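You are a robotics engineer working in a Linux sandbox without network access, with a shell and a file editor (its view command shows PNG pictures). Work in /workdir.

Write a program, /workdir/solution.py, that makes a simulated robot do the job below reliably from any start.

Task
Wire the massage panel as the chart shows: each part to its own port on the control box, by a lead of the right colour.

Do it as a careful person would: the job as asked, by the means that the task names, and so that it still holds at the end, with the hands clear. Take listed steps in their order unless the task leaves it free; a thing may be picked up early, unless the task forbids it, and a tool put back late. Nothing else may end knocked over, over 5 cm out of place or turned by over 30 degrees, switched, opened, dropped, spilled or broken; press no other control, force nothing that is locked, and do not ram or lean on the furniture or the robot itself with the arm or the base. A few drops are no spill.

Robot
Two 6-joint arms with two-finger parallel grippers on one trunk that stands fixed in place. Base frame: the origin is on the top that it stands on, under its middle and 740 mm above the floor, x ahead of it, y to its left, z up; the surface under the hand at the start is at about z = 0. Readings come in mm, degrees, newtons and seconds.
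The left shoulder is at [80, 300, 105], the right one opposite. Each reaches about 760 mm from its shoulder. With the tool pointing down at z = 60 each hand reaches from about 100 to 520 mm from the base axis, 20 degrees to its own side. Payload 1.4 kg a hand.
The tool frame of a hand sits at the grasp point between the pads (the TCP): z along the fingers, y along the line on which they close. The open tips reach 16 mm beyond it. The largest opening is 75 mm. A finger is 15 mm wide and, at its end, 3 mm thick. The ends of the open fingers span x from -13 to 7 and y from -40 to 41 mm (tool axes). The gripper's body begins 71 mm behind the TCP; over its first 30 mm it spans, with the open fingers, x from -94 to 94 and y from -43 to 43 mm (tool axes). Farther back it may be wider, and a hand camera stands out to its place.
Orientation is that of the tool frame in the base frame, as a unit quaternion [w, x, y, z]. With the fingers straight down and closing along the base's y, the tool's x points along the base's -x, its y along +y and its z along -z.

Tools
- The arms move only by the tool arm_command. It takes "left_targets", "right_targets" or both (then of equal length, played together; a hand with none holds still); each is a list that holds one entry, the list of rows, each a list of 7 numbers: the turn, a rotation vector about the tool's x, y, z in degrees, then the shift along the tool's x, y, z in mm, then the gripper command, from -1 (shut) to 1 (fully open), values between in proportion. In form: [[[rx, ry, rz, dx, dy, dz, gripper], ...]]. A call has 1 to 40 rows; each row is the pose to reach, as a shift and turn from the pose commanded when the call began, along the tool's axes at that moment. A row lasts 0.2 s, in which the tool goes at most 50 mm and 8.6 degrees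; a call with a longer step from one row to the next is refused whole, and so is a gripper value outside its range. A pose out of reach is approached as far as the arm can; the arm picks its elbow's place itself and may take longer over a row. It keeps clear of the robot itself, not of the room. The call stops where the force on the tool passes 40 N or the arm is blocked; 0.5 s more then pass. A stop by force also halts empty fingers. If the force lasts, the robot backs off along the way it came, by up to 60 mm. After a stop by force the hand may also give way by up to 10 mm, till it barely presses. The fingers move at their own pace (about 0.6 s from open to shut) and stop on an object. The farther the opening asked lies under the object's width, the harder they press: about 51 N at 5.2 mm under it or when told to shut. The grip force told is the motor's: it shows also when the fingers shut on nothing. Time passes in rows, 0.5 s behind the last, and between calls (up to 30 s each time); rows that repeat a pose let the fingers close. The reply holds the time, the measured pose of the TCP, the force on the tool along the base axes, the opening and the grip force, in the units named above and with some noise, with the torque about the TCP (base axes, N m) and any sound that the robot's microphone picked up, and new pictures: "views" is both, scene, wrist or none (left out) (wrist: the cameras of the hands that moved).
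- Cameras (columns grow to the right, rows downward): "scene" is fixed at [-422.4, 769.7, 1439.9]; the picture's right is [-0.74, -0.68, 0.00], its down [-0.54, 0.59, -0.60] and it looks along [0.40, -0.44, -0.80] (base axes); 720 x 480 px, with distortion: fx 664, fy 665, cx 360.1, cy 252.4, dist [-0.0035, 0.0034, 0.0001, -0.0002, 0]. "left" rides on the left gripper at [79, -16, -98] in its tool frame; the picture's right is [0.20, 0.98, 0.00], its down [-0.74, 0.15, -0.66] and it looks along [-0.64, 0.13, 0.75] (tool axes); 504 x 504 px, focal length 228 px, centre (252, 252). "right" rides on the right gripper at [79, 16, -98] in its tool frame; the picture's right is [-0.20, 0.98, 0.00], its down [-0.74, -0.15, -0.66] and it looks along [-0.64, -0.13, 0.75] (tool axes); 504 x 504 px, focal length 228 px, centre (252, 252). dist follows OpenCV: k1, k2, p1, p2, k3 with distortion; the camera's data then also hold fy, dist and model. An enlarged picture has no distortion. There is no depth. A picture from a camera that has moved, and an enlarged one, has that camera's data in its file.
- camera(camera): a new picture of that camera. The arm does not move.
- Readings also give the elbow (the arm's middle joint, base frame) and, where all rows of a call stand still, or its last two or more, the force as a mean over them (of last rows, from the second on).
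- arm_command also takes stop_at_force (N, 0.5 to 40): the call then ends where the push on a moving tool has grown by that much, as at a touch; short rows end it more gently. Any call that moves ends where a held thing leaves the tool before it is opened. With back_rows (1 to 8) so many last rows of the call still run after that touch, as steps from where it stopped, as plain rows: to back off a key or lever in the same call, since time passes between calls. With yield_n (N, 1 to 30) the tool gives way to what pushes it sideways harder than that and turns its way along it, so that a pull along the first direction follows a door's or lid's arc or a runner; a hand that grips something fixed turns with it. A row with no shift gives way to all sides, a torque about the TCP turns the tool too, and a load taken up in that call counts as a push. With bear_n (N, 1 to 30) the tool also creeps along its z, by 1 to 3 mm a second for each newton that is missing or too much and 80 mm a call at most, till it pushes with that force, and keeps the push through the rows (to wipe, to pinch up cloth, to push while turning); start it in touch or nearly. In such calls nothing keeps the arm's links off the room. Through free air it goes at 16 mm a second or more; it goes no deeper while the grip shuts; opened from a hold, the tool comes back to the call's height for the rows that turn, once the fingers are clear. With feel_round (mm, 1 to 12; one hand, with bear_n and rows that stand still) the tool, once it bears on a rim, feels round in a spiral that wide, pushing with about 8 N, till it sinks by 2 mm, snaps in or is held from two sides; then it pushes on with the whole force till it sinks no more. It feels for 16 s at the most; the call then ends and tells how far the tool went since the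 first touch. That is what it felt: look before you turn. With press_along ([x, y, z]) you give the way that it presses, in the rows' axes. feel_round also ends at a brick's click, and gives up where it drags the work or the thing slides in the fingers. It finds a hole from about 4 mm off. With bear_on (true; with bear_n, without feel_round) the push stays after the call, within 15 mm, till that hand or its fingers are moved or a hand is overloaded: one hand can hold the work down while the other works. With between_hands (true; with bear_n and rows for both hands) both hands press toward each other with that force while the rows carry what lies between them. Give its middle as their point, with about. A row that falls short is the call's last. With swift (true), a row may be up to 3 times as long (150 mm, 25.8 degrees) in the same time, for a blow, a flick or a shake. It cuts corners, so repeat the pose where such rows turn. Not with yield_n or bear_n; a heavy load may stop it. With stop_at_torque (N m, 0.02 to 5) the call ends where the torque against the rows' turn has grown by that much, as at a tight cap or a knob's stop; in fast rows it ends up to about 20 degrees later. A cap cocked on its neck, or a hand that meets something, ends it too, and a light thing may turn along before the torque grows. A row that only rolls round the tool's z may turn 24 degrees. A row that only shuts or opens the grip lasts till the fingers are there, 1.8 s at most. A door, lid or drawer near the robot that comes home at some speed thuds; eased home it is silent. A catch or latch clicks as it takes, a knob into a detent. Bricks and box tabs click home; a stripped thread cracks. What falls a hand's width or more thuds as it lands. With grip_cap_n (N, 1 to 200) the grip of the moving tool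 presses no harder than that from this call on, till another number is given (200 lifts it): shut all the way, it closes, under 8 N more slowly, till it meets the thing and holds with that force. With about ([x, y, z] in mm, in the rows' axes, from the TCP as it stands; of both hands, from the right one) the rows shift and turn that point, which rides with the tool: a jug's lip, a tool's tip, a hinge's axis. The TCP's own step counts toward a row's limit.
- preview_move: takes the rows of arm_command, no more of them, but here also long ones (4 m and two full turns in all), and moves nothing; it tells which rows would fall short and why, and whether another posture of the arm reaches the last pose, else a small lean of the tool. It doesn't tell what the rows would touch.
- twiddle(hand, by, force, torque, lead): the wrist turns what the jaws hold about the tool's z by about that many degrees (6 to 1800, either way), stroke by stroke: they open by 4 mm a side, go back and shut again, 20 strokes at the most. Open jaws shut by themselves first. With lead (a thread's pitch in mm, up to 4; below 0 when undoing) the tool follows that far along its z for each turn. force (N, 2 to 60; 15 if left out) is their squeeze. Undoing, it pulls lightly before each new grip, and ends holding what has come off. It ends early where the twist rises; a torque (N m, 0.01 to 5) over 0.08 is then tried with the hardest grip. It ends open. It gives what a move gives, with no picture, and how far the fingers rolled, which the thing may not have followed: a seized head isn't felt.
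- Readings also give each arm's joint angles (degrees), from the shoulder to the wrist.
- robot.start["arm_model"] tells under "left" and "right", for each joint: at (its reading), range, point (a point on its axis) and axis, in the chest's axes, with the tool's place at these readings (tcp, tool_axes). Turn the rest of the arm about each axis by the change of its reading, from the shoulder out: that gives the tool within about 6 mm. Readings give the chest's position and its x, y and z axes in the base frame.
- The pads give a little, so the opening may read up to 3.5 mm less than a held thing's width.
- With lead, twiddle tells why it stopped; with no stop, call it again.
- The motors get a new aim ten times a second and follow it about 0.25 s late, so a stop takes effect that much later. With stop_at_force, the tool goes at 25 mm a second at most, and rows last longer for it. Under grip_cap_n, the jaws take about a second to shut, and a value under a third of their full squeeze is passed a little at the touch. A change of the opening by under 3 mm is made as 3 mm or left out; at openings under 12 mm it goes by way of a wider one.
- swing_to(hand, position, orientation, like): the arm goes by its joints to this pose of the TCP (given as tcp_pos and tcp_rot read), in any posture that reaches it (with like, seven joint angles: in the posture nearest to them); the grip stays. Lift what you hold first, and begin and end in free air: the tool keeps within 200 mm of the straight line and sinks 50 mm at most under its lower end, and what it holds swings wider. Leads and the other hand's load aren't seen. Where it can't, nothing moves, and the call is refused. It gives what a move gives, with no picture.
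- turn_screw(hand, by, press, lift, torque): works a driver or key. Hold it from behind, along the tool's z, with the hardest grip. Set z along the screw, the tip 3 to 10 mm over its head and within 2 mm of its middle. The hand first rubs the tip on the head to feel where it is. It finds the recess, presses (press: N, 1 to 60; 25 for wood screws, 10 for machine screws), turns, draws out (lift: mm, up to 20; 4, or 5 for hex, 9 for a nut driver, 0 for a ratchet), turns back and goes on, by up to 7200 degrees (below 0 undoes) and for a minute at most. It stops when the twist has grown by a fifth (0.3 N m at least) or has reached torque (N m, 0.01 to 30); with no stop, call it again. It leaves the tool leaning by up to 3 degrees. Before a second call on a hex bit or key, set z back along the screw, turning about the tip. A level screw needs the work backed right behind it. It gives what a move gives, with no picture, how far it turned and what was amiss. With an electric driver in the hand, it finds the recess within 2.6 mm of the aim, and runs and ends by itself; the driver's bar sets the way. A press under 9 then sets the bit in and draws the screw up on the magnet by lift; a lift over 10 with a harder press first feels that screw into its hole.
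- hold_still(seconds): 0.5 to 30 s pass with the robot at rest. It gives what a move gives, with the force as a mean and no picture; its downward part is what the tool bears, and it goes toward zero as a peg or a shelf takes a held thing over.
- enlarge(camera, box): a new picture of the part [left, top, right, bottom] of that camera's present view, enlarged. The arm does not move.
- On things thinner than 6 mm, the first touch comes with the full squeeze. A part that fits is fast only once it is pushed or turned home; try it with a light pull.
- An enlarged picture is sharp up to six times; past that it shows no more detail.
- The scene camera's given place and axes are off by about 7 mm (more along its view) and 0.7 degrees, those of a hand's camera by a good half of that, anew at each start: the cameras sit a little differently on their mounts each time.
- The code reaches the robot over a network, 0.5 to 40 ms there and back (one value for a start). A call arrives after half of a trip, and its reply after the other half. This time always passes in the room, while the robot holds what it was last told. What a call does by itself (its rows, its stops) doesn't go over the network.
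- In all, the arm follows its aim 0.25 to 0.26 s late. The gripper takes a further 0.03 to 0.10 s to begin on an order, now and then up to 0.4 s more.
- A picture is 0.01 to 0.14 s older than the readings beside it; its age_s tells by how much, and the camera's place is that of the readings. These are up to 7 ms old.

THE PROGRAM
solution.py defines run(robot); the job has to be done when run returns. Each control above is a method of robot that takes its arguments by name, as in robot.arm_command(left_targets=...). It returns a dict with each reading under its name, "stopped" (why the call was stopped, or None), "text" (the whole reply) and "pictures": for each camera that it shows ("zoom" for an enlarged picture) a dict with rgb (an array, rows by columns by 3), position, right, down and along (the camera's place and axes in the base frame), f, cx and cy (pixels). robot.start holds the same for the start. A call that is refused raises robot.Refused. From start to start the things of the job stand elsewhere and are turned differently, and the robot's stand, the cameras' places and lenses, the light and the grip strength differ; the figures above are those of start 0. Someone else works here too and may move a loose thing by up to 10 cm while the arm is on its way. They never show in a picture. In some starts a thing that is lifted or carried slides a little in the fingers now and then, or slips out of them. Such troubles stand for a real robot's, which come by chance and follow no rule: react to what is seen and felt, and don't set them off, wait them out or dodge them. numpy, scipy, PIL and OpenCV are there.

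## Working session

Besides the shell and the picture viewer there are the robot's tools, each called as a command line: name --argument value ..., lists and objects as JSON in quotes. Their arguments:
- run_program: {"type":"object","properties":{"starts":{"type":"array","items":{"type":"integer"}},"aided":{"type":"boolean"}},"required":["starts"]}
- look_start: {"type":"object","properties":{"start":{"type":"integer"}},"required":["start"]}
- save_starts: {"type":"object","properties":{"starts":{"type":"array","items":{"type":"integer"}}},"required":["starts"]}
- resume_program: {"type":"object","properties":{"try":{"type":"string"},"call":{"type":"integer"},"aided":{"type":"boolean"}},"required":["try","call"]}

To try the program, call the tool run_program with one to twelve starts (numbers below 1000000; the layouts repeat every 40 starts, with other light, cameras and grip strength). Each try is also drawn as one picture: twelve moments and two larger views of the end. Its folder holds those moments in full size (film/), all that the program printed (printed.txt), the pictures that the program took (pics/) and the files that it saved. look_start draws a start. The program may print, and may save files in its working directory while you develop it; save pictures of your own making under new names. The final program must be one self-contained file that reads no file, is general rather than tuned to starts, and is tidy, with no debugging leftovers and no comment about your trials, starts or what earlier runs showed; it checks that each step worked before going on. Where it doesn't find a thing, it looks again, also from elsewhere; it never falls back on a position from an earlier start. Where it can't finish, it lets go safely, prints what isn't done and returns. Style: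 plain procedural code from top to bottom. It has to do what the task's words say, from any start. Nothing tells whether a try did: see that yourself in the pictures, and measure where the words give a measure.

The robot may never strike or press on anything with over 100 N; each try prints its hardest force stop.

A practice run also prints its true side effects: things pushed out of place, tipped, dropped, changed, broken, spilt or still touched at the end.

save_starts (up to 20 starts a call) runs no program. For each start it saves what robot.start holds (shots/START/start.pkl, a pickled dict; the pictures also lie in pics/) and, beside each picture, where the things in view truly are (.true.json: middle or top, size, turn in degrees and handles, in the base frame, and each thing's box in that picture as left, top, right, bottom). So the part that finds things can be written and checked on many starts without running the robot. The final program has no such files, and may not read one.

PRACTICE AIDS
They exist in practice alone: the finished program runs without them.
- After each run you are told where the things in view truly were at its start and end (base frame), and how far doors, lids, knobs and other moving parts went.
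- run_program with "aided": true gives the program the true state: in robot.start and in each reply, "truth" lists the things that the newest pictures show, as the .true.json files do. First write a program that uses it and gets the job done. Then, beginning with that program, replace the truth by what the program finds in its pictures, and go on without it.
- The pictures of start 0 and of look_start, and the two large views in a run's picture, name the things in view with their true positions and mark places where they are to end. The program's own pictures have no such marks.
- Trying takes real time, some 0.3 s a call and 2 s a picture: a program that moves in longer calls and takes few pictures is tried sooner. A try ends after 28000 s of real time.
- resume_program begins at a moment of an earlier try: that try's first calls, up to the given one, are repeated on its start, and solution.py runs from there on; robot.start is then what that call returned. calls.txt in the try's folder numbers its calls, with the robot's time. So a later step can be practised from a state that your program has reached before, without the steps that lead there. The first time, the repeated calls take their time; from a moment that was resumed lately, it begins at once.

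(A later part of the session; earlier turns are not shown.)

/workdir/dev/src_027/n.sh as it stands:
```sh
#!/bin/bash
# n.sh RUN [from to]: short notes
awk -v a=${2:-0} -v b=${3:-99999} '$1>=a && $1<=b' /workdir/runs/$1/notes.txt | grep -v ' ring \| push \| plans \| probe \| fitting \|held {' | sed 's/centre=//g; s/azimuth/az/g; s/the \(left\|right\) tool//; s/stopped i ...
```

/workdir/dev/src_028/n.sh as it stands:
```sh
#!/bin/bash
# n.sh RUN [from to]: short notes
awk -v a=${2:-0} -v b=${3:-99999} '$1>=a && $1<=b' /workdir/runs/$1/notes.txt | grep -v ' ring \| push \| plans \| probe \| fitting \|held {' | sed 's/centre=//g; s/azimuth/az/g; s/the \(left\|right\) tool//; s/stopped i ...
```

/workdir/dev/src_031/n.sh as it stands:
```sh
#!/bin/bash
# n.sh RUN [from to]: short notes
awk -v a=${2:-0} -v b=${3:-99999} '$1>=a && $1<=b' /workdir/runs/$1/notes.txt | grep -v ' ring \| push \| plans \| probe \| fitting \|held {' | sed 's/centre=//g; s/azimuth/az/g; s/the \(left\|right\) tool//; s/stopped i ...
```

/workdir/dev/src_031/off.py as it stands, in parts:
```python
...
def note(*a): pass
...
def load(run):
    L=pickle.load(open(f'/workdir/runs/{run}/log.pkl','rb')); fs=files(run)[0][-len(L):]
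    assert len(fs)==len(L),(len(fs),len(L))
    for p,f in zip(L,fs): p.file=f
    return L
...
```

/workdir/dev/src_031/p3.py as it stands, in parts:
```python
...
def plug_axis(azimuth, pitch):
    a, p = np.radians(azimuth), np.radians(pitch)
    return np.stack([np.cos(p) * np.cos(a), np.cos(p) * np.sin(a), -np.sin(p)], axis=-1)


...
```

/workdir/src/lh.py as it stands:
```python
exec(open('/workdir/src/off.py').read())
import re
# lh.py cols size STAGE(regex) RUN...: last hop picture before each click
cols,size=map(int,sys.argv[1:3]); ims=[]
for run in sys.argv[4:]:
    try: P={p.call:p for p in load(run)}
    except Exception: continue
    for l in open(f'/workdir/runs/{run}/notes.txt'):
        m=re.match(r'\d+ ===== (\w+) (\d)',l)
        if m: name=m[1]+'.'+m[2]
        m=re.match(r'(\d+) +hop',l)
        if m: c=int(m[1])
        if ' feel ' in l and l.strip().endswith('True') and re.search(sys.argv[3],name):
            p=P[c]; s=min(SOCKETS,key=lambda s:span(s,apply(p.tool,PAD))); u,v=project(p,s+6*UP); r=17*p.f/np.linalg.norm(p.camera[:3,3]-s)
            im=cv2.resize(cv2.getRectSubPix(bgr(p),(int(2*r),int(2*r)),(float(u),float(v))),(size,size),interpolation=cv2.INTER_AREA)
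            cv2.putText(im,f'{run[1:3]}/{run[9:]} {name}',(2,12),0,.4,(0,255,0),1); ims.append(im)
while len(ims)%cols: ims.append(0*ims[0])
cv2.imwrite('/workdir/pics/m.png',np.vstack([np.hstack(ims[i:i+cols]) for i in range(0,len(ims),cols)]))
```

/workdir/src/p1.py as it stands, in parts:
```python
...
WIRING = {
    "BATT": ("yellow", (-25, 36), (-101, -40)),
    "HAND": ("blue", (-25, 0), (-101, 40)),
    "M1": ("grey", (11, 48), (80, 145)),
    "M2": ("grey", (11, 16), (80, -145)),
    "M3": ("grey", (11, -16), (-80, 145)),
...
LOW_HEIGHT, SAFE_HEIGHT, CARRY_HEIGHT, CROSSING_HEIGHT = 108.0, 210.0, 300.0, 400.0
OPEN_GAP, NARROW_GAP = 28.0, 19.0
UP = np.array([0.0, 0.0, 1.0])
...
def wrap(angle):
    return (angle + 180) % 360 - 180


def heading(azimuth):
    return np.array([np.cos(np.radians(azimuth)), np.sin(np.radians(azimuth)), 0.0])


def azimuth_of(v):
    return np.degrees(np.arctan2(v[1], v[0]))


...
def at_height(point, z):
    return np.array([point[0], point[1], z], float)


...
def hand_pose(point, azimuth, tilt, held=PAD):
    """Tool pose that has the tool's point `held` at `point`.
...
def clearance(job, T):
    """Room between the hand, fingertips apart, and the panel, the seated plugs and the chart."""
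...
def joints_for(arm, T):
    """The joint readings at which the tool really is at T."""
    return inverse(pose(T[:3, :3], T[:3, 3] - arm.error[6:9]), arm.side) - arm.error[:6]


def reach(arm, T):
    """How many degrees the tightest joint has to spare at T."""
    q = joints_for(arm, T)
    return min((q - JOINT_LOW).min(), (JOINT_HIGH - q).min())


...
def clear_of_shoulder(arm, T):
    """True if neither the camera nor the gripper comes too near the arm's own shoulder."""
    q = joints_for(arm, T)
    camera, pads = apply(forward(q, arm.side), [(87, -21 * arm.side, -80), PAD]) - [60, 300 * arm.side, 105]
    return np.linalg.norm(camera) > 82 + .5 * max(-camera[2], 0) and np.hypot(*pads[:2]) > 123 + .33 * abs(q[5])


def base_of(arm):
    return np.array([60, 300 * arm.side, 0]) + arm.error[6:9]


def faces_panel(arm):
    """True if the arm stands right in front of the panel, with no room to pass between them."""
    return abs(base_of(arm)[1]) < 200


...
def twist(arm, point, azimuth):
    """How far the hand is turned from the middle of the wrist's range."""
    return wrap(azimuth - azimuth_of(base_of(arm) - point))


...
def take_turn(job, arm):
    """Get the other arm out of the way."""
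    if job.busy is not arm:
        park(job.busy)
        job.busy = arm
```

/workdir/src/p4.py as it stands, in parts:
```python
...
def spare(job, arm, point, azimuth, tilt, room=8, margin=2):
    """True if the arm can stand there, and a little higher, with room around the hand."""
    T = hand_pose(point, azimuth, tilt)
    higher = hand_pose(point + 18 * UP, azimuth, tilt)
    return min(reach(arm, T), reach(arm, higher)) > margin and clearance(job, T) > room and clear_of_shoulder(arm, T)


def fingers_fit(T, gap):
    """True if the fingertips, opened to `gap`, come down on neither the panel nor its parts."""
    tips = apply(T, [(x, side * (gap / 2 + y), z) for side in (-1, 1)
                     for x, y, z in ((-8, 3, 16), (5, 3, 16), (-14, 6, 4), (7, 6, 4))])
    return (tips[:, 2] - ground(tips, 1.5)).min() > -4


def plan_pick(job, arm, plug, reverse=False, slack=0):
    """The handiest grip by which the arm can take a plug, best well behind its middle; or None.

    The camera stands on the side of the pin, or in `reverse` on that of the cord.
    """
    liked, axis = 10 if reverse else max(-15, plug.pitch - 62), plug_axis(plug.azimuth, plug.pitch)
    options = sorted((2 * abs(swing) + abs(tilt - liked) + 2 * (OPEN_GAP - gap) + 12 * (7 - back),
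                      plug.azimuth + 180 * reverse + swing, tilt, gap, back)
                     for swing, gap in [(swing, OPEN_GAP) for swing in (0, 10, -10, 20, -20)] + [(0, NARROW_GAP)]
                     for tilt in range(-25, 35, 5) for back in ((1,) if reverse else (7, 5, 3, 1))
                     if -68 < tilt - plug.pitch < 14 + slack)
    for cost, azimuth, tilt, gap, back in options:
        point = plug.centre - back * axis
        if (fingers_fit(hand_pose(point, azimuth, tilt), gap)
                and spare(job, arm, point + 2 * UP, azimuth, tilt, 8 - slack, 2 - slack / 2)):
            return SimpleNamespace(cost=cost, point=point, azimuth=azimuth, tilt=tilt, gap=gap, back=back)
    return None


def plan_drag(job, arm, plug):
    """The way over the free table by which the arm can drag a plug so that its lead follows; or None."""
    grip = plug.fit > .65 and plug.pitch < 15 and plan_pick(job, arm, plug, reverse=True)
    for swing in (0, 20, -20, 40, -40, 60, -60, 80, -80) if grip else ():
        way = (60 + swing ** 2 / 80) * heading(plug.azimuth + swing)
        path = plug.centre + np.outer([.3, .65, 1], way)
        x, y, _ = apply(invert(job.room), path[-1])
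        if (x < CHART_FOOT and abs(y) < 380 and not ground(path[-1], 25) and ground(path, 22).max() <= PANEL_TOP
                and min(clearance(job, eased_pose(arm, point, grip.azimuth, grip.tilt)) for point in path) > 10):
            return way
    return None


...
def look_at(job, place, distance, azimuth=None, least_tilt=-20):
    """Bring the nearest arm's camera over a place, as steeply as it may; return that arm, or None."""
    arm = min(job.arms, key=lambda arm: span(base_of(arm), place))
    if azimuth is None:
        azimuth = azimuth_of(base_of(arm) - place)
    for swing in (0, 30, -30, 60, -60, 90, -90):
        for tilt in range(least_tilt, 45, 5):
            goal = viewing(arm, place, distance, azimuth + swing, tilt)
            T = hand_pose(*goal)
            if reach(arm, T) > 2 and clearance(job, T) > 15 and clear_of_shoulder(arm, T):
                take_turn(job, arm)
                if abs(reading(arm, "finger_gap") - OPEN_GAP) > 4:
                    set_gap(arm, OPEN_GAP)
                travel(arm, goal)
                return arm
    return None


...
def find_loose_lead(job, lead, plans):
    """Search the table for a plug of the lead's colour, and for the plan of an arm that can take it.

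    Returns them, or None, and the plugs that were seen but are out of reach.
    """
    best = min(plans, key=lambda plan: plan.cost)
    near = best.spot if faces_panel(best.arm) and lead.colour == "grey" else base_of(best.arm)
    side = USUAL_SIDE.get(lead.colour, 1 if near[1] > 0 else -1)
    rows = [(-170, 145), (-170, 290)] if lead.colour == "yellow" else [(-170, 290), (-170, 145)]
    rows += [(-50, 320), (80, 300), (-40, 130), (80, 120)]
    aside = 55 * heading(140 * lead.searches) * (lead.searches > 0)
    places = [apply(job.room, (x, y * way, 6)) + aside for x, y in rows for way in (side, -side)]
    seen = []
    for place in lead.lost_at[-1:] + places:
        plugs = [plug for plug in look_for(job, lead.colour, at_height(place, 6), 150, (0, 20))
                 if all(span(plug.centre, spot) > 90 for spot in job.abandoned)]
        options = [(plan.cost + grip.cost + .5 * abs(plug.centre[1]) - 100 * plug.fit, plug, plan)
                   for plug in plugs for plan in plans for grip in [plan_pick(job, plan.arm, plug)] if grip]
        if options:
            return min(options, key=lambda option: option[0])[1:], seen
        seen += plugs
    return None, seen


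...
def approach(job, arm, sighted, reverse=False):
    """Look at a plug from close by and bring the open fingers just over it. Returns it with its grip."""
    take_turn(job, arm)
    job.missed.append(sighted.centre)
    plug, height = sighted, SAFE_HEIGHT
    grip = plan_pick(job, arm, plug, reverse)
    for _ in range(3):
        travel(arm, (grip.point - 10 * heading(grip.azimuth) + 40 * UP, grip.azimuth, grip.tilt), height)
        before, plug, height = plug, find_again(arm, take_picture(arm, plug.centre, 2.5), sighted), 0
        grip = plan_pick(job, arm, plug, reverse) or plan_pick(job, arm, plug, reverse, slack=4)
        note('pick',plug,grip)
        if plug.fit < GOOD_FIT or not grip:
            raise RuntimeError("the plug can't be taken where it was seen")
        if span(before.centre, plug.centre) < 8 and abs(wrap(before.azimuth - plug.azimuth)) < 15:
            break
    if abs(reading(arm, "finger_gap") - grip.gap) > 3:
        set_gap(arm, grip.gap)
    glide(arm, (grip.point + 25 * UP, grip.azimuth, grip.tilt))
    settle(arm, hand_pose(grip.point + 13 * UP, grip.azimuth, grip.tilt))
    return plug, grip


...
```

View /workdir/pics/m.png

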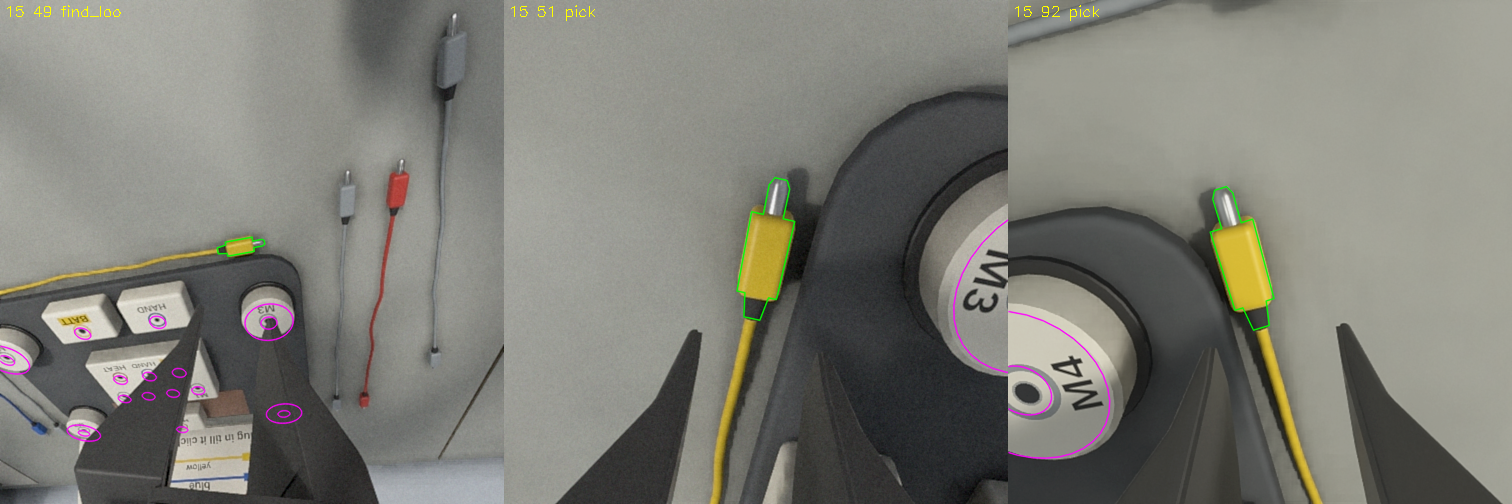

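```bash
cd /workdir/src; python3 - <<'E'
s=open('p4.py').read()
a=s.index('def plan_pick('); b=s.index('def plan_drag(')
s=s[:a]+'''def plan_pick(job, arm, plug, reverse=False, slack=0):
    """The handiest grip by which the arm can take a plug, best well behind its middle; or None.

    The camera stands on the side of the pin, or in `reverse` on that of the cord. Beside an edge,
    the fingers open less and come down off centre. `slack` narrows the margins.
    """
    liked, axis = 10 if reverse else max(-15, plug.pitch - 62), plug_axis(plug.azimuth, plug.pitch)
    ways = [(swing, OPEN_GAP, 0) for swing in (0, 10, -10, 20, -20)]
    ways += [(0, NARROW_GAP, aside) for aside in range(-1 - slack, 2 + slack)]
    options = sorted((2 * abs(swing) + abs(tilt - liked) + 2 * (OPEN_GAP - gap) + 20 * abs(aside) + 12 * (7 - back),
                      plug.azimuth + 180 * reverse + swing, tilt, gap, aside, back)
                     for swing, gap, aside in ways for tilt in range(-25, 35, 5)
                     for back in ((1,) if reverse else (7, 5, 3, 1)) if -68 < tilt - plug.pitch < 14 + slack)
    for cost, azimuth, tilt, gap, aside, back in options:
        point = plug.centre - back * axis + aside * heading(azimuth + 90)
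        if (fingers_fit(hand_pose(point, azimuth, tilt), gap)
                and spare(job, arm, point + 2 * UP, azimuth, tilt, 8 - slack, 2 - slack / 2)):
            return SimpleNamespace(cost=cost, point=point, azimuth=azimuth, tilt=tilt, gap=gap, back=back)
    return None


'''+s[b:]
s=s.replace('''                   for plug in plugs for plan in plans for grip in [plan_pick(job, plan.arm, plug)] if grip]
''','''                   for plug in plugs for plan in plans
                   for grip in [plan_pick(job, plan.arm, plug, slack=lead.searches)] if grip]
''')
s=s.replace('''    take_turn(job, arm)
    job.missed.append(sighted.centre)
    plug, height = sighted, SAFE_HEIGHT
    grip = plan_pick(job, arm, plug, reverse)
    for _ in range(3):''','''    def best_grip():
        return plan_pick(job, arm, plug, reverse) or plan_pick(job, arm, plug, reverse, slack=4)

    take_turn(job, arm)
    job.missed.append(sighted.centre)
    plug, height = sighted, SAFE_HEIGHT
    grip = best_grip()
    for _ in range(3):''')
s=s.replace('''        grip = plan_pick(job, arm, plug, reverse) or plan_pick(job, arm, plug, reverse, slack=4)
        note('pick',''','''        grip = best_grip()
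        note('pick',''')
open('p4.py','w').write(s)
E
cat > q1.py <<'E'
exec(open('/workdir/src/off.py').read())
import time
job=pickle.load(open('/workdir/runs/036_start15/job47.pkl','rb'))
for arm,c,az,p in ((job.arms[0],(-145.7,128,5.1),91.7,-3.2),(job.arms[0],(-147.1,129.2,6),89.8,.5),(job.arms[1],(-141.1,-154.1,5.2),271.3,-1.6),(job.arms[1],(-140.9,-155.3,6.1),272.3,.8)):
    plug=SimpleNamespace(centre=np.array(c),azimuth=az,pitch=p)
    for slack in (0,1,2,4):
        t=time.time(); print(arm.name,c,slack,plan_pick(job,arm,plug,slack=slack),'%.2f'%(time.time()-t))
E
python3 q1.py; grep -h "pick.*None" /workdir/runs/03[3-6]*/notes.txt | grep -v "(-14" | cut -c1-150 | head -20
```

```text
left (-145.7, 128, 5.1) 0 namespace(cost=48.0, point=array([-146.49,  120.98,    4.71]), azimuth=91.7, tilt=-5, gap=19.0, back=7) 0.01
left (-145.7, 128, 5.1) 1 namespace(cost=48.0, point=array([-146.49,  120.98,    4.71]), azimuth=91.7, tilt=-5, gap=19.0, back=7) 0.01
left (-145.7, 128, 5.1) 2 namespace(cost=48.0, point=array([-146.49,  120.98,    4.71]), azimuth=91.7, tilt=-5, gap=19.0, back=7) 0.01
left (-145.7, 128, 5.1) 4 namespace(cost=48.0, point=array([-146.49,  120.98,    4.71]), azimuth=91.7, tilt=-5, gap=19.0, back=7) 0.01
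left (-147.1, 129.2, 6) 0 namespace(cost=28.0, point=array([-147.12,  122.2 ,    6.06]), azimuth=89.8, tilt=-5, gap=19.0, back=7) 0.00
left (-147.1, 129.2, 6) 1 namespace(cost=28.0, point=array([-147.12,  122.2 ,    6.06]), azimuth=89.8, tilt=-5, gap=19.0, back=7) 0.00
left (-147.1, 129.2, 6) 2 namespace(cost=28.0, point=array([-147.12,  122.2 ,    6.06]), azimuth=89.8, tilt=-5, gap=19.0, back=7) 0.00
left (-147.1, 129.2, 6) 4 namespace(cost=28.0, point=array([-147.12,  122.2 ,    6.06]), azimuth=89.8, tilt=-5, gap=19.0, back=7) 0.00
right (-141.1, -154.1, 5.2) 0 None 0.03
right (-141.1, -154.1, 5.2) 1 None 0.04
right (-141.1, -154.1, 5.2) 2 None 0.05
right (-141.1, -154.1, 5.2) 4 namespace(cost=123.0, point=array([-146.26, -147.22,    5.  ]), azimuth=271.3, tilt=-10, gap=19.0, back=7) 0.05
right (-140.9, -155.3, 6.1) 0 None 0.03
right (-140.9, -155.3, 6.1) 1 None 0.05
right (-140.9, -155.3, 6.1) 2 None 0.06
right (-140.9, -155.3, 6.1) 4 namespace(cost=123.0, point=array([-146.18, -148.51,    6.2 ]), azimuth=272.3, tilt=-10, gap=19.0, back=7) 0.05
108 pick {centre=(-31.0 -163.6 16.4) azimuth=294.1 pitch=-0.89 roll=0 fit=1.04} None
125 pick {centre=(-30.5 -164.2 16.2) azimuth=293.9 pitch=-0.81 roll=0 fit=1.04} None
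```

```bash
cd /workdir/src; grep -l "pick.*-163.6" ../runs/03*/notes.txt; R=$(dirname $(grep -l "pick.*-163.6" ../runs/03*/notes.txt)); awk '$1>=90 && $1<=150' $R/notes.txt | grep -v ' ring \| push \| plans \| probe \| fitting \|held {' | cut -c1-220; ls $R/job*.pkl | head -5
```

```text
../runs/031_start23/notes.txt
../runs/035_start9/notes.txt
90   hop 1 aim (0.2 4.1 -3.8) tip (0.6 2.7 -0.1) miss (-1.3 -0.2) [0.70 -0.60 6.6]
93   hop 2 aim (-0.8 3.9 -3.8) tip (-1.6 1.7 -0.6) miss (0.6 -0.1) [0.80 -0.10 4.5]
94 [heard: snap]
94   feel (-0.8 -0.7 -11.0) [-1.5 3.1 26.0] True
95   eased (0.6 -0.7 -8.1) [-1.5 2.0 4.1]
98 ===== BATT 1 t 145.9
103  look right (-10.0 -179.0 15.0) [{centre=(-32.7 -167.0 18.9) azimuth=304.5 pitch=18.1 roll=0 fit=1.15}]
105  side {centre=(-32.7 -167.0 18.9) azimuth=304.5 pitch=18.1 roll=0 fit=1.15} {centre=(-31.0 -164.2 16.9) azimuth=301.5 pitch=10.1 roll=0 fit=1.07}
105 free {centre=(-31.0 -164.2 16.9) azimuth=301.5 pitch=10.1 roll=0 fit=1.07} right {wall=[(-80.0 -122.0 36.0) 270] azimuth=-135.0 tilt=17 cost=148.4}
108 pick {centre=(-31.0 -163.6 16.4) azimuth=294.1 pitch=-0.89 roll=0 fit=1.04} None
108 TROUBLE the plug can't be taken where it was seen
116 panel (0.1 0.3) 0.03 0.71
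116 ===== BATT 1 t 186.9
120  look right (-10.0 -179.0 15.0) [{centre=(-33.2 -167.0 19.2) azimuth=304.9 pitch=18.3 roll=0 fit=1.15}]
122  side {centre=(-33.2 -167.0 19.2) azimuth=304.9 pitch=18.3 roll=0 fit=1.15} {centre=(-31.3 -165.4 17.4) azimuth=301.4 pitch=10.0 roll=0 fit=1.09}
122 free {centre=(-31.3 -165.4 17.4) azimuth=301.4 pitch=10.0 roll=0 fit=1.09} right {wall=[(-80.0 -122.0 36.0) 270] azimuth=-135.0 tilt=17 cost=124.4}
125 pick {centre=(-30.5 -164.2 16.2) azimuth=293.9 pitch=-0.81 roll=0 fit=1.04} None
125 TROUBLE the plug can't be taken where it was seen
132 panel (0.7 1.0) 0.14 0.68
132 ===== BATT 1 t 225.3
136  look right (-10.0 -179.0 15.0) [{centre=(-32.6 -167.8 18.5) azimuth=304.5 pitch=17.7 roll=0 fit=1.16}]
138  side {centre=(-32.6 -167.8 18.5) azimuth=304.5 pitch=17.7 roll=0 fit=1.16} {centre=(-30.6 -165.7 17.6) azimuth=303.0 pitch=12.7 roll=0 fit=1.08}
138 free {centre=(-30.6 -165.7 17.6) azimuth=303.0 pitch=12.7 roll=0 fit=1.08} right {wall=[(-80.0 -122.0 36.0) 270] azimuth=-135.0 tilt=17 cost=65.4}
141 pick {centre=(-29.9 -163.7 16.3) azimuth=293.5 pitch=0.72 roll=0 fit=0.98} {cost=112.0 point=(-30.3 -162.8 16.3) azimuth=273.5 tilt=-15 gap=28.0 back=1}
148   gap 11.1 50.6
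../runs/035_start9/job116.pkl
../runs/035_start9/job132.pkl
../runs/035_start9/job189.pkl
../runs/035_start9/job237.pkl
../runs/035_start9/job289.pklawk: warning: command line argument `../runs/031_start23' is a directory: skipped
```

```bash
cd /workdir/src; cat > q1.py <<'E'
exec(open('/workdir/src/off.py').read())
job=pickle.load(open('/workdir/runs/035_start9/job116.pkl','rb'))
print([base_of(a) for a in job.arms])
arm=job.arms[1]; c,az,p=(-31,-163.6,16.4),294.1,-.9
plug=SimpleNamespace(centre=np.array(c),azimuth=az,pitch=p)
for a in job.arms:
  for slack in (0,4): print(a.name,slack,plan_pick(job,a,plug,slack=slack))
for swing in (0,-10,-20,-30):
    gap=28
    for back in (7,1):
        row=[]
        for tilt in range(-25,20,5):
            point=plug.centre-back*plug_axis(az,p)
            T=hand_pose(point,az+swing,tilt); T2=hand_pose(point+2*UP,az+swing,tilt)
            row.append('%d:%d r%3.0f c%3.0f %d'%(tilt,fingers_fit(T,gap),reach(arm,T2),clearance(job,T2),clear_of_shoulder(arm,T2)))
        print(swing,back,' | '.join(row))
print(joints_for(arm,hand_pose(plug.centre,az,0)))
E
python3 q1.py
```

```text
[array([-347.38,  227.63,   -5.41]), array([-364.31, -364.  ,   -4.43])]
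left 0 None
left 4 None
right 0 None
right 4 None
0 7 -25:0 r 16 c-15 1 | -20:0 r 18 c-12 1 | -15:0 r 20 c-10 1 | -10:1 r 22 c -8 1 | -5:1 r 23 c -5 1 | 0:1 r 24 c -3 1 | 5:1 r 25 c -1 1 | 10:1 r 26 c  1 1 | 15:1 r 26 c  2 1
0 1 -25:1 r 16 c-14 1 | -20:1 r 19 c-12 1 | -15:1 r 20 c-10 1 | -10:1 r 22 c -7 1 | -5:1 r 23 c -5 1 | 0:1 r 24 c -3 1 | 5:1 r 25 c -1 1 | 10:1 r 26 c  1 1 | 15:1 r 26 c  2 1
-10 7 -25:0 r  9 c-15 1 | -20:0 r 12 c-12 1 | -15:0 r 15 c-10 1 | -10:0 r 18 c -8 1 | -5:0 r 21 c -5 1 | 0:1 r 23 c -3 1 | 5:1 r 26 c -1 1 | 10:1 r 28 c  1 1 | 15:1 r 29 c  2 1
-10 1 -25:1 r  9 c-14 1 | -20:1 r 13 c-12 1 | -15:1 r 16 c-10 1 | -10:1 r 19 c -7 1 | -5:1 r 21 c -5 1 | 0:1 r 23 c -3 1 | 5:1 r 26 c -1 1 | 10:1 r 28 c  1 1 | 15:1 r 29 c  2 1
-20 7 -25:1 r  2 c-15 1 | -20:1 r  6 c-12 1 | -15:1 r 11 c-10 1 | -10:1 r 15 c -8 1 | -5:1 r 19 c -5 1 | 0:1 r 23 c -3 1 | 5:1 r 26 c -1 1 | 10:1 r 29 c  1 1 | 15:1 r 32 c  2 1
-20 1 -25:1 r  2 c-14 1 | -20:1 r  7 c-12 1 | -15:1 r 11 c-10 1 | -10:1 r 15 c -7 1 | -5:1 r 19 c -5 1 | 0:1 r 23 c -3 1 | 5:1 r 26 c -1 1 | 10:1 r 29 c  1 1 | 15:1 r 32 c  2 1
-30 7 -25:1 r -5 c -5 1 | -20:1 r  1 c  5 1 | -15:1 r  7 c 14 1 | -10:1 r 12 c 18 1 | -5:1 r 17 c 21 1 | 0:1 r 22 c 23 1 | 5:1 r 26 c 25 1 | 10:1 r 31 c 27 1 | 15:1 r 35 c 26 1
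-30 1 -25:1 r -5 c -5 1 | -20:1 r  2 c  5 1 | -15:1 r  7 c 14 1 | -10:1 r 12 c 19 1 | -5:1 r 17 c 21 1 | 0:1 r 22 c 23 1 | 5:1 r 26 c 25 1 | 10:1 r 31 c 27 1 | 15:1 r 35 c 26 1
[ 37.72  30.22  88.03  63.24  -1.38 -73.62]
```

```bash
cd /workdir/src; python3 - <<'E'
s=open('p4.py').read()
s=s.replace("for swing in (0, 10, -10, 20, -20)]\n","for swing in range(-30, 31, 10) if abs(swing) <= 20 + 3 * slack]\n")
open('p4.py','w').write(s)
E
grep -n "ways = " p4.py; cat z.py; python3 z.py $(ls ../runs | grep '^03[1-6]') | cut -c1-200; ls ../runs/036_start103; cat ../runs/036_start103/*.txt | grep -i "truth\|plug" | head -3 | cut -c1-600
```

```text
24:    ways = [(swing, OPEN_GAP, 0) for swing in range(-30, 31, 10) if abs(swing) <= 20 + 3 * slack]
123:    ways = [(0, 90 * side, at_height((-10, lead.port[1] + 215 * side), 15)) for side in (-1, 1)]
exec(open('/workdir/src/off.py').read())
for run in sys.argv[1:]:
    L=load(run); last={}; C=L[3].error[6:9]*[1,1,0]
    for p in L:
        for t in p.truth:
            if 46<t['centre'][2]<54 and t.get('tilt',90)<12:
                s=min(SOCKETS,key=lambda s:span(s,t['centre']+C)); k=tuple(s[:2].astype(int)); z=t['centre'][2]
                if span(s,t['centre']+C)<14 and p.tag!='insert':
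                    if z>=49 and last.get(k)!=z or last.get(k,0)>=49 and z<49: print(run,p.call,p.tag,k,t['name'],last.get(k),'->',z,t['tilt'])
                    last[k]=z
031_start10 839 look_for (np.int64(95), np.int64(0)) red plug 48.0 -> 49.0 1
031_start23 513 look_for (np.int64(11), np.int64(-16)) grey plug None -> 50.0 3
031_start23 663 see_held_plug (np.int64(11), np.int64(-16)) grey plug 50.0 -> 51.0 2
031_start59 521 look_for (np.int64(11), np.int64(-16)) grey plug None -> 50.0 2
036_start1 809 look_for (np.int64(11), np.int64(-48)) grey plug None -> 49.0 3
036_start103 365 look_at_panel (np.int64(80), np.int64(145)) grey plug None -> 50.0 4
calls.txt
film
film.png
job145.pkl
job194.pkl
job250.pkl
job302.pkl
job32.pkl
job365.pkl
job415.pkl
job471.pkl
job530.pkl
job587.pkl
job638.pkl
job695.pkl
job757.pkl
job90.pkl
log.pkl
notes.txt
pics
printed.txt
solution.py
```

```bash
cd /workdir/src; ./n.sh 036_start103 250 370 | cut -c1-190; grep plans ../runs/036_start103/notes.txt | cut -c1-200; python3 w.py 4 400 036_start103:300-375
```

```text
250 panel (-0.2 -0.3) -0.20 0.69
250 ===== M1 0 t 346.0
252  look left (-170.0 -290.0 6.0) [{(-170.8 -220.8 6.3) az=180.1 pitch=-4.0 roll=0 fit=0.77} {(-260.2 -326.7 6.0) az=181.2 pitch=3.2 roll=0 fit=0.77}]
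255 pick {(-170.8 -220.2 5.0) az=179.8 pitch=-0.01 roll=0 fit=0.82} {cost=0.00 point=(-163.8 -220.2 5.0) az=179.8 tilt=-15 gap=28.0 back=7}
260   gap 10.9 58.0
263 wall [(-57.0 -145.0 36.0) 180]
267    rim (0.5 0.2 0.0) 0.95
277    rim (-3.0 -1.2 0.0) 0.90
291   hop 0 aim (0.0 -7.5 -3.0) tip (-1.7 -9.6 1.5) miss (1.0 12.4) [0.80 1.6 18.2]
294   hop 1 aim (1.0 4.9 -3.0) tip (-1.4 1.7 1.7) miss (0.3 2.4) [-0.40 0.70 13.6]
297   hop 2 aim (1.2 6.9 -3.0) tip (-1.2 4.3 -1.4) miss (-0.0 -1.7) [1.30 -0.30 5.9]
298 [heard: snap]
298   feel (-1.3 -2.4 -9.3) [0.30 2.4 26.5] True
299   eased (-0.1 -1.5 -5.5) [-1.00 -0.80 4.8]
302 ===== M1 1 t 416.0
306  look left (-10.0 -167.0 15.0) [{(-13.4 -193.0 5.7) az=267.6 pitch=-0.39 roll=0 fit=0.93}]
306 free {(-13.4 -193.0 5.7) az=267.6 pitch=-0.39 roll=0 fit=0.93} left {wall=[(80.0 168.0 36.0) 270] az=124.6 tilt=17 cost=133.0}
308 pick {(-16.7 -192.1 6.8) az=269.9 pitch=2.7 roll=0 fit=0.82} {cost=53.0 point=(-16.7 -189.1 6.9) az=269.9 tilt=-10 gap=28.0 back=3}
315   gap 11.1 58.2
323    rim (-1.2 4.2 0.0) 0.68
332    rim (0.5 -0.2 0.0) 0.59
348   hop 0 aim (5.3 -5.3 -2.3) tip (5.3 -7.9 2.2) miss (-6.7 9.7) [0.20 1.5 9.6]
351   hop 1 aim (-1.5 4.3 -2.3) tip (-1.5 2.9 0.8) miss (-1.1 -0.8) [2.2 1.30 4.2]
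354   hop 2 aim (-2.3 3.7 -2.3) tip (-1.3 1.9 0.7) miss (-1.3 0.3) [0.40 0.40 4.8]
357   hop 3 aim (-3.4 3.9 -2.3) tip (-1.9 1.8 0.8) miss (0.7 -0.2) [1.10 0.90 4.2]
358 [heard: snap]
358   feel (-0.4 -2.4 -11.6) [-4.0 1.20 23.1] True
359   eased (0.5 -0.9 -7.8) [-2.7 -1.00 5.5]
365 panel (-0.1 0.0) -0.15 0.67
365 ===== M2 0 t 499.4
367  look left (-170.0 -290.0 6.0) [{(-260.8 -326.9 5.8) az=181.1 pitch=1.9 roll=0 fit=0.76}]
369 pick {(-259.8 -323.6 6.3) az=178.6 pitch=-0.78 roll=0 fit=0.79} {cost=0.00 point=(-252.8 -323.8 6.2) az=178.6 tilt=-15 gap=28.0 back=7}
32 plans [[left {azimuth=-55 tilt=17 cost=-291.8 spot=(-177.0 188.0 15.0)}]]
145 plans [[left {azimuth=-55 tilt=17 cost=-172.1 spot=(-177.0 152.0 15.0)}]]
250 plans [[left {azimuth=90 tilt=17 cost=154.5 spot=(-10.0 -167.0 15.0)}]]
365 plans [[left {azimuth=110 tilt=17 cost=63.4 spot=(-10.0 -199.0 15.0)}]]
471 plans [[left {azimuth=110 tilt=17 cost=141.6 spot=(-10.0 -231.0 15.0)}]]
587 plans [[left {azimuth=100 tilt=17 cost=188.4 spot=(-10.0 -251.0 15.0)}]]
695 plans [[left {azimuth=110 tilt=17 cost=68.1 spot=(-10.0 -263.0 15.0)}]]
```

View /workdir/pics/m.png

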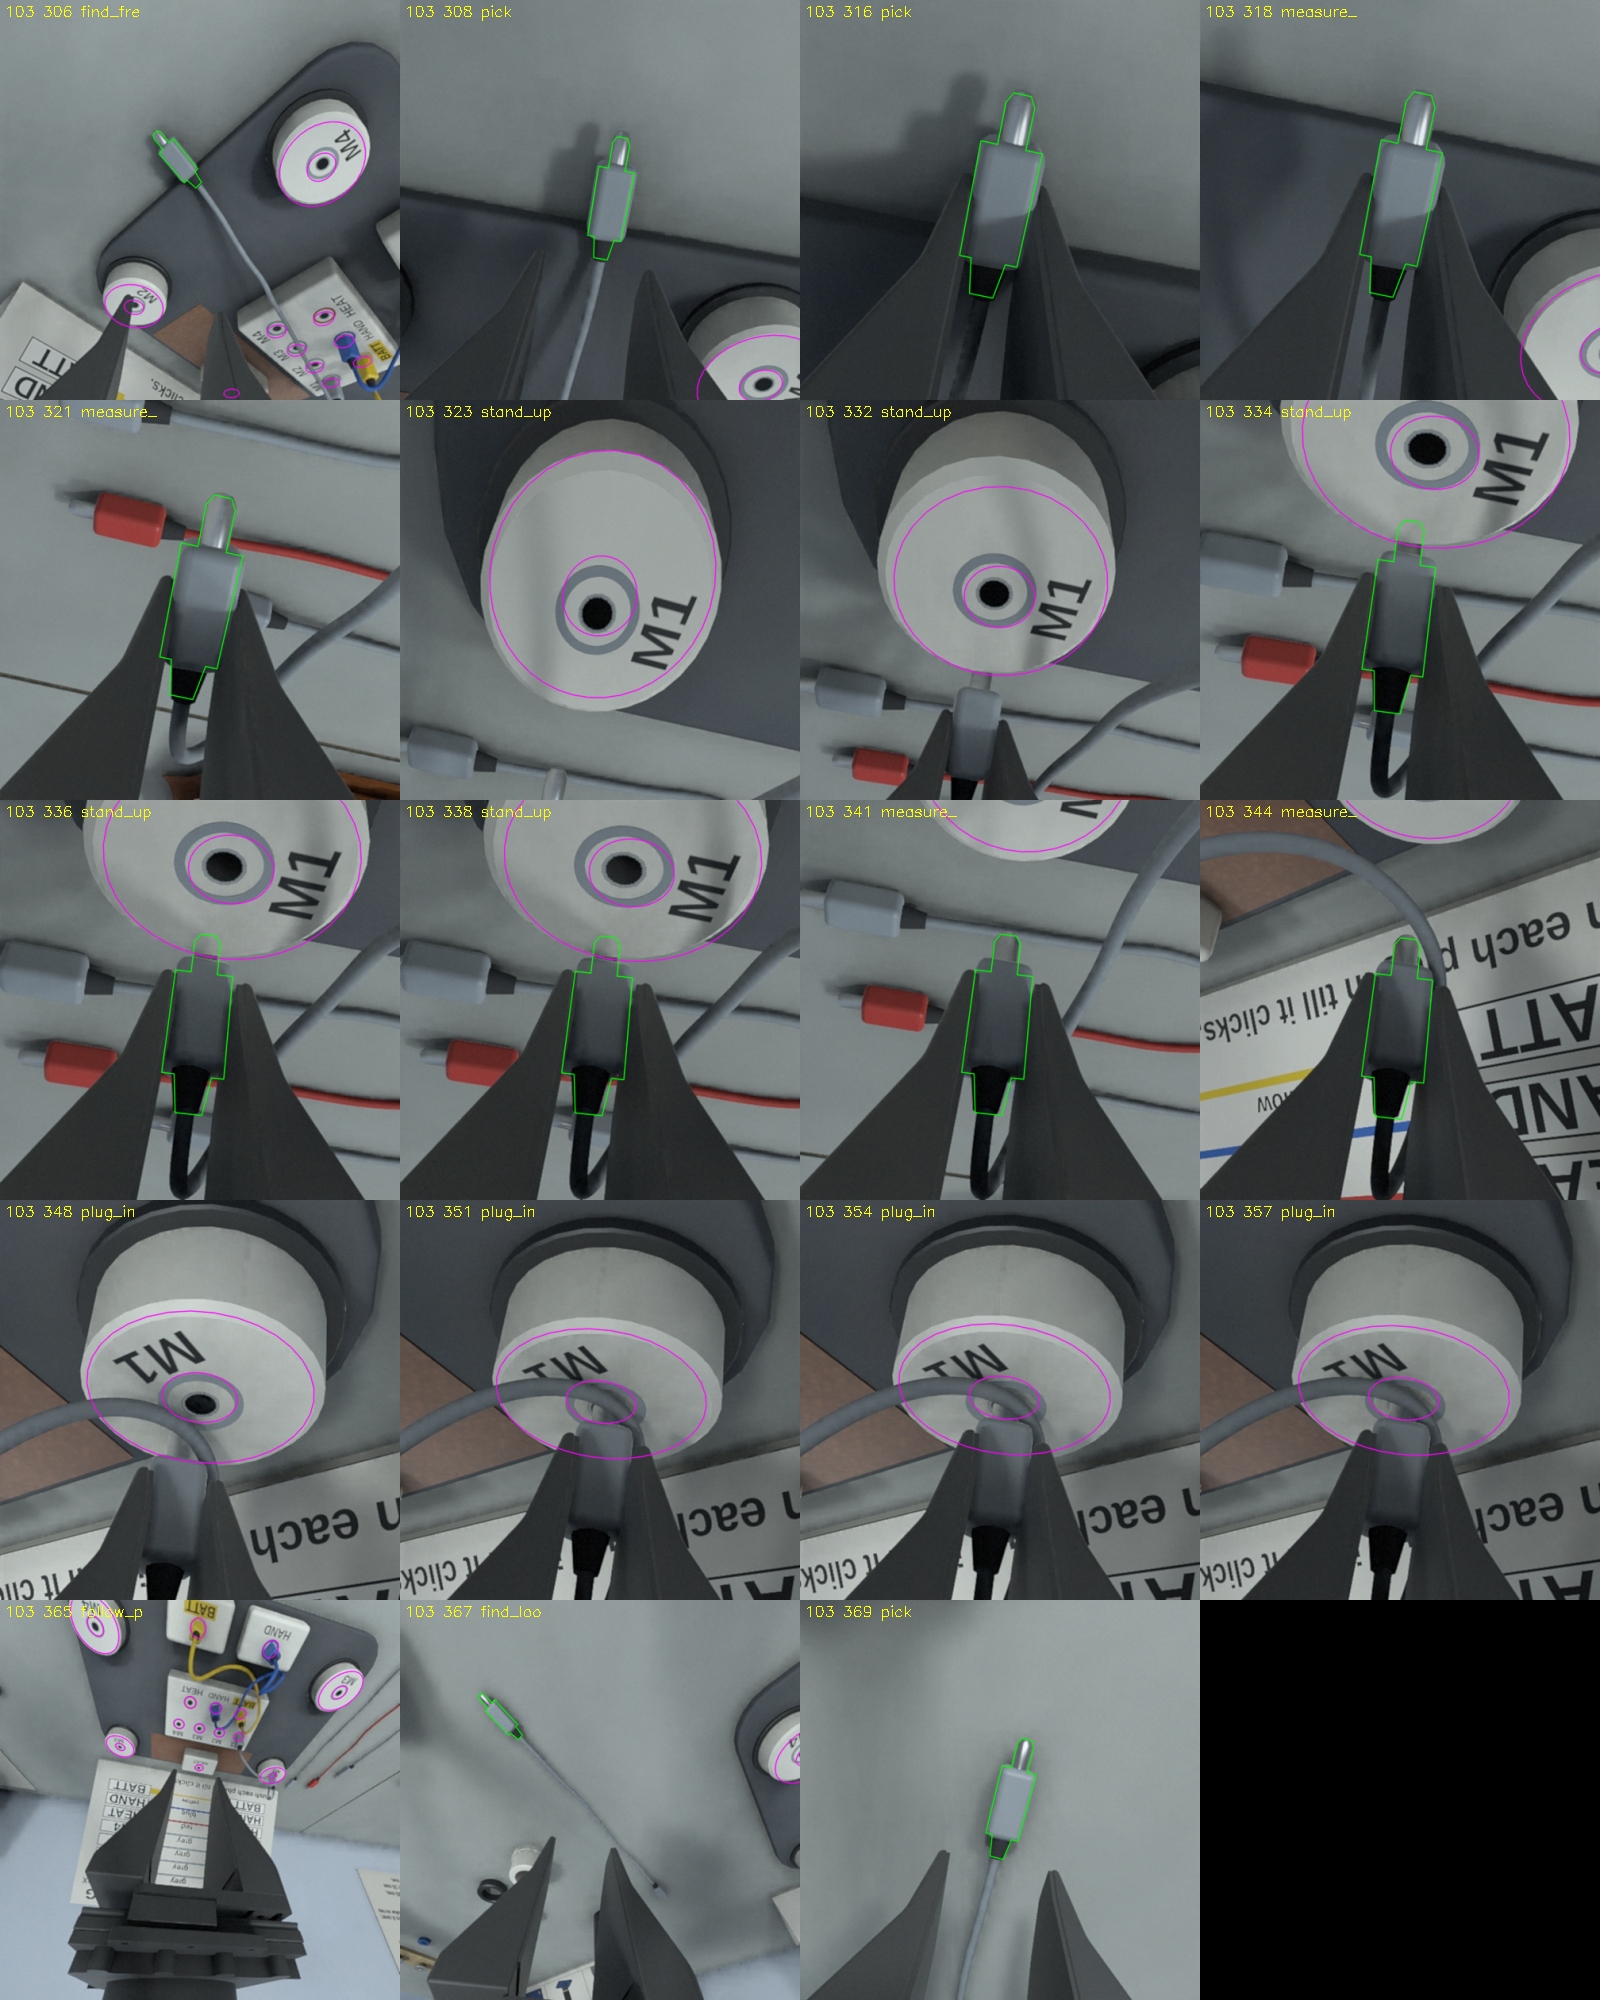

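```bash
cd /workdir/src; cat > q2.py <<'E'
exec(open('/workdir/src/off.py').read())
import re,collections
rows=collections.defaultdict(list)
for d in sorted(glob.glob('/workdir/runs/03[1-6]*')):
    fs=glob.glob(d+'/job*.pkl')
    if not fs: continue
    job=pickle.load(open(fs[0],'rb')); arms={a.name:a for a in job.arms}
    for l in open(d+'/notes.txt'):
        m=re.search(r'===== (\w+) (\d)',l)
        if m: name=m[1]
        m=re.search(r'free \{centre=\((\S+) (\S+) \S+\) azimuth=(\S+) .*\} (left|right) \{wall=\[\((\S+) (\S+) \S+\) (\S+)\] azimuth=(\S+)',l)
        if m:
            arm=arms[m[4]]; _,port,sock=WIRING[name]
            P=np.array([float(m[1]),float(m[2]),0]); W=np.array([float(m[5]),float(m[6]),0]); S=at_height(sock,0); A=at_height(port,0)
            az=[float(m[3]),float(m[7]),float(m[8])]; pts=[P,W,S]
            b=[azimuth_of(p-A) for p in pts]; t=wrap(az[0]-b[0]); T=[t]
            for i in (0,1):
                hand=twist(arm,pts[i+1],az[i+1])-twist(arm,pts[i],az[i])+wrap(azimuth_of(base_of(arm)-pts[i+1])-azimuth_of(base_of(arm)-pts[i]))
                t+=hand-wrap(b[i+1]-b[i]); T.append(t)
            rows[name,arm.name,bool(faces_panel(arm)),int(np.sign(P[1]))].append((d[-12:],*np.round(T),round(wrap(b[1]-b[0]))))
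for k,v in sorted(rows.items()):
    a=np.array([x[1:] for x in v]); print(k,len(v),'wall',a[:,1].min(),a[:,1].max(),'final',a[:,2].min(),a[:,2].max(),'bearing',a[:,3].min(),a[:,3].max())
E
python3 q2.py
```

```text
('BATT', 'left', False, -1) 3 wall -32.0 -32.0 final 0.0 0.0 bearing 27.0 29.0
('BATT', 'left', False, 1) 5 wall -33.0 -33.0 final -60.0 -0.0 bearing 26.0 30.0
('BATT', 'left', True, -1) 33 wall 2.0 19.0 final 0.0 0.0 bearing -34.0 6.0
('BATT', 'left', True, 1) 8 wall 2.0 2.0 final -60.0 -0.0 bearing 112.0 117.0
('BATT', 'right', False, -1) 30 wall 2.0 19.0 final -15.0 0.0 bearing -26.0 -10.0
('HAND', 'left', False, 1) 31 wall -24.0 11.0 final -0.0 -0.0 bearing 19.0 35.0
('HAND', 'left', True, -1) 20 wall 11.0 11.0 final -0.0 -0.0 bearing -173.0 -160.0
('HAND', 'left', True, 1) 8 wall 11.0 11.0 final -0.0 -0.0 bearing -29.0 -25.0
('HEAT', 'left', True, -1) 4 wall -4.0 -4.0 final -290.0 -290.0 bearing -27.0 -26.0
('HEAT', 'right', False, -1) 23 wall -4.0 -4.0 final -140.0 -110.0 bearing -39.0 -25.0
('M1', 'left', False, 1) 20 wall 7.0 25.0 final 20.0 20.0 bearing -49.0 -40.0
('M1', 'left', True, -1) 4 wall -150.0 -150.0 final -290.0 -290.0 bearing 156.0 158.0
('M2', 'left', True, -1) 4 wall -27.0 -27.0 final -10.0 -10.0 bearing 34.0 36.0
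('M2', 'right', False, -1) 20 wall -43.0 -9.0 final -40.0 0.0 bearing 15.0 35.0
('M3', 'left', False, 1) 19 wall 1.0 1.0 final 0.0 0.0 bearing 15.0 31.0
('M3', 'left', True, -1) 4 wall 1.0 1.0 final 0.0 0.0 bearing -145.0 -141.0
('M4', 'left', True, -1) 4 wall -2.0 16.0 final -0.0 -0.0 bearing -39.0 -36.0
('M4', 'right', False, -1) 19 wall -2.0 16.0 final -0.0 -0.0 bearing -48.0 -34.0
```

```bash
cd /workdir/src; python3 lh.py 4 380 'HEAT.1|M1.1' 031_start23 031_start59 036_start99 036_start103; grep -h -A6 "===== HEAT 1" ../runs/036_start{99,103,40}/notes.txt | grep free | cut -c1-220
```

```text
654 free {centre=(-20.7 -252.7 6.4) azimuth=270.6 pitch=3.9 roll=0 fit=1.00} left {wall=[(-68.5 -125.1 36.0) 240] azimuth=86.7 tilt=17 cost=101.8}
644 free {centre=(-26.4 -234.7 7.8) azimuth=251.7 pitch=13.4 roll=0 fit=0.96} left {wall=[(-68.5 -125.1 36.0) 240] azimuth=86.7 tilt=17 cost=96.8}
657 free {centre=(-10.0 -231.1 6.9) azimuth=252.8 pitch=13.7 roll=0 fit=0.95} right {wall=[(-68.5 -125.1 36.0) 240] azimuth=-103.3 tilt=29 cost=148.1}
```

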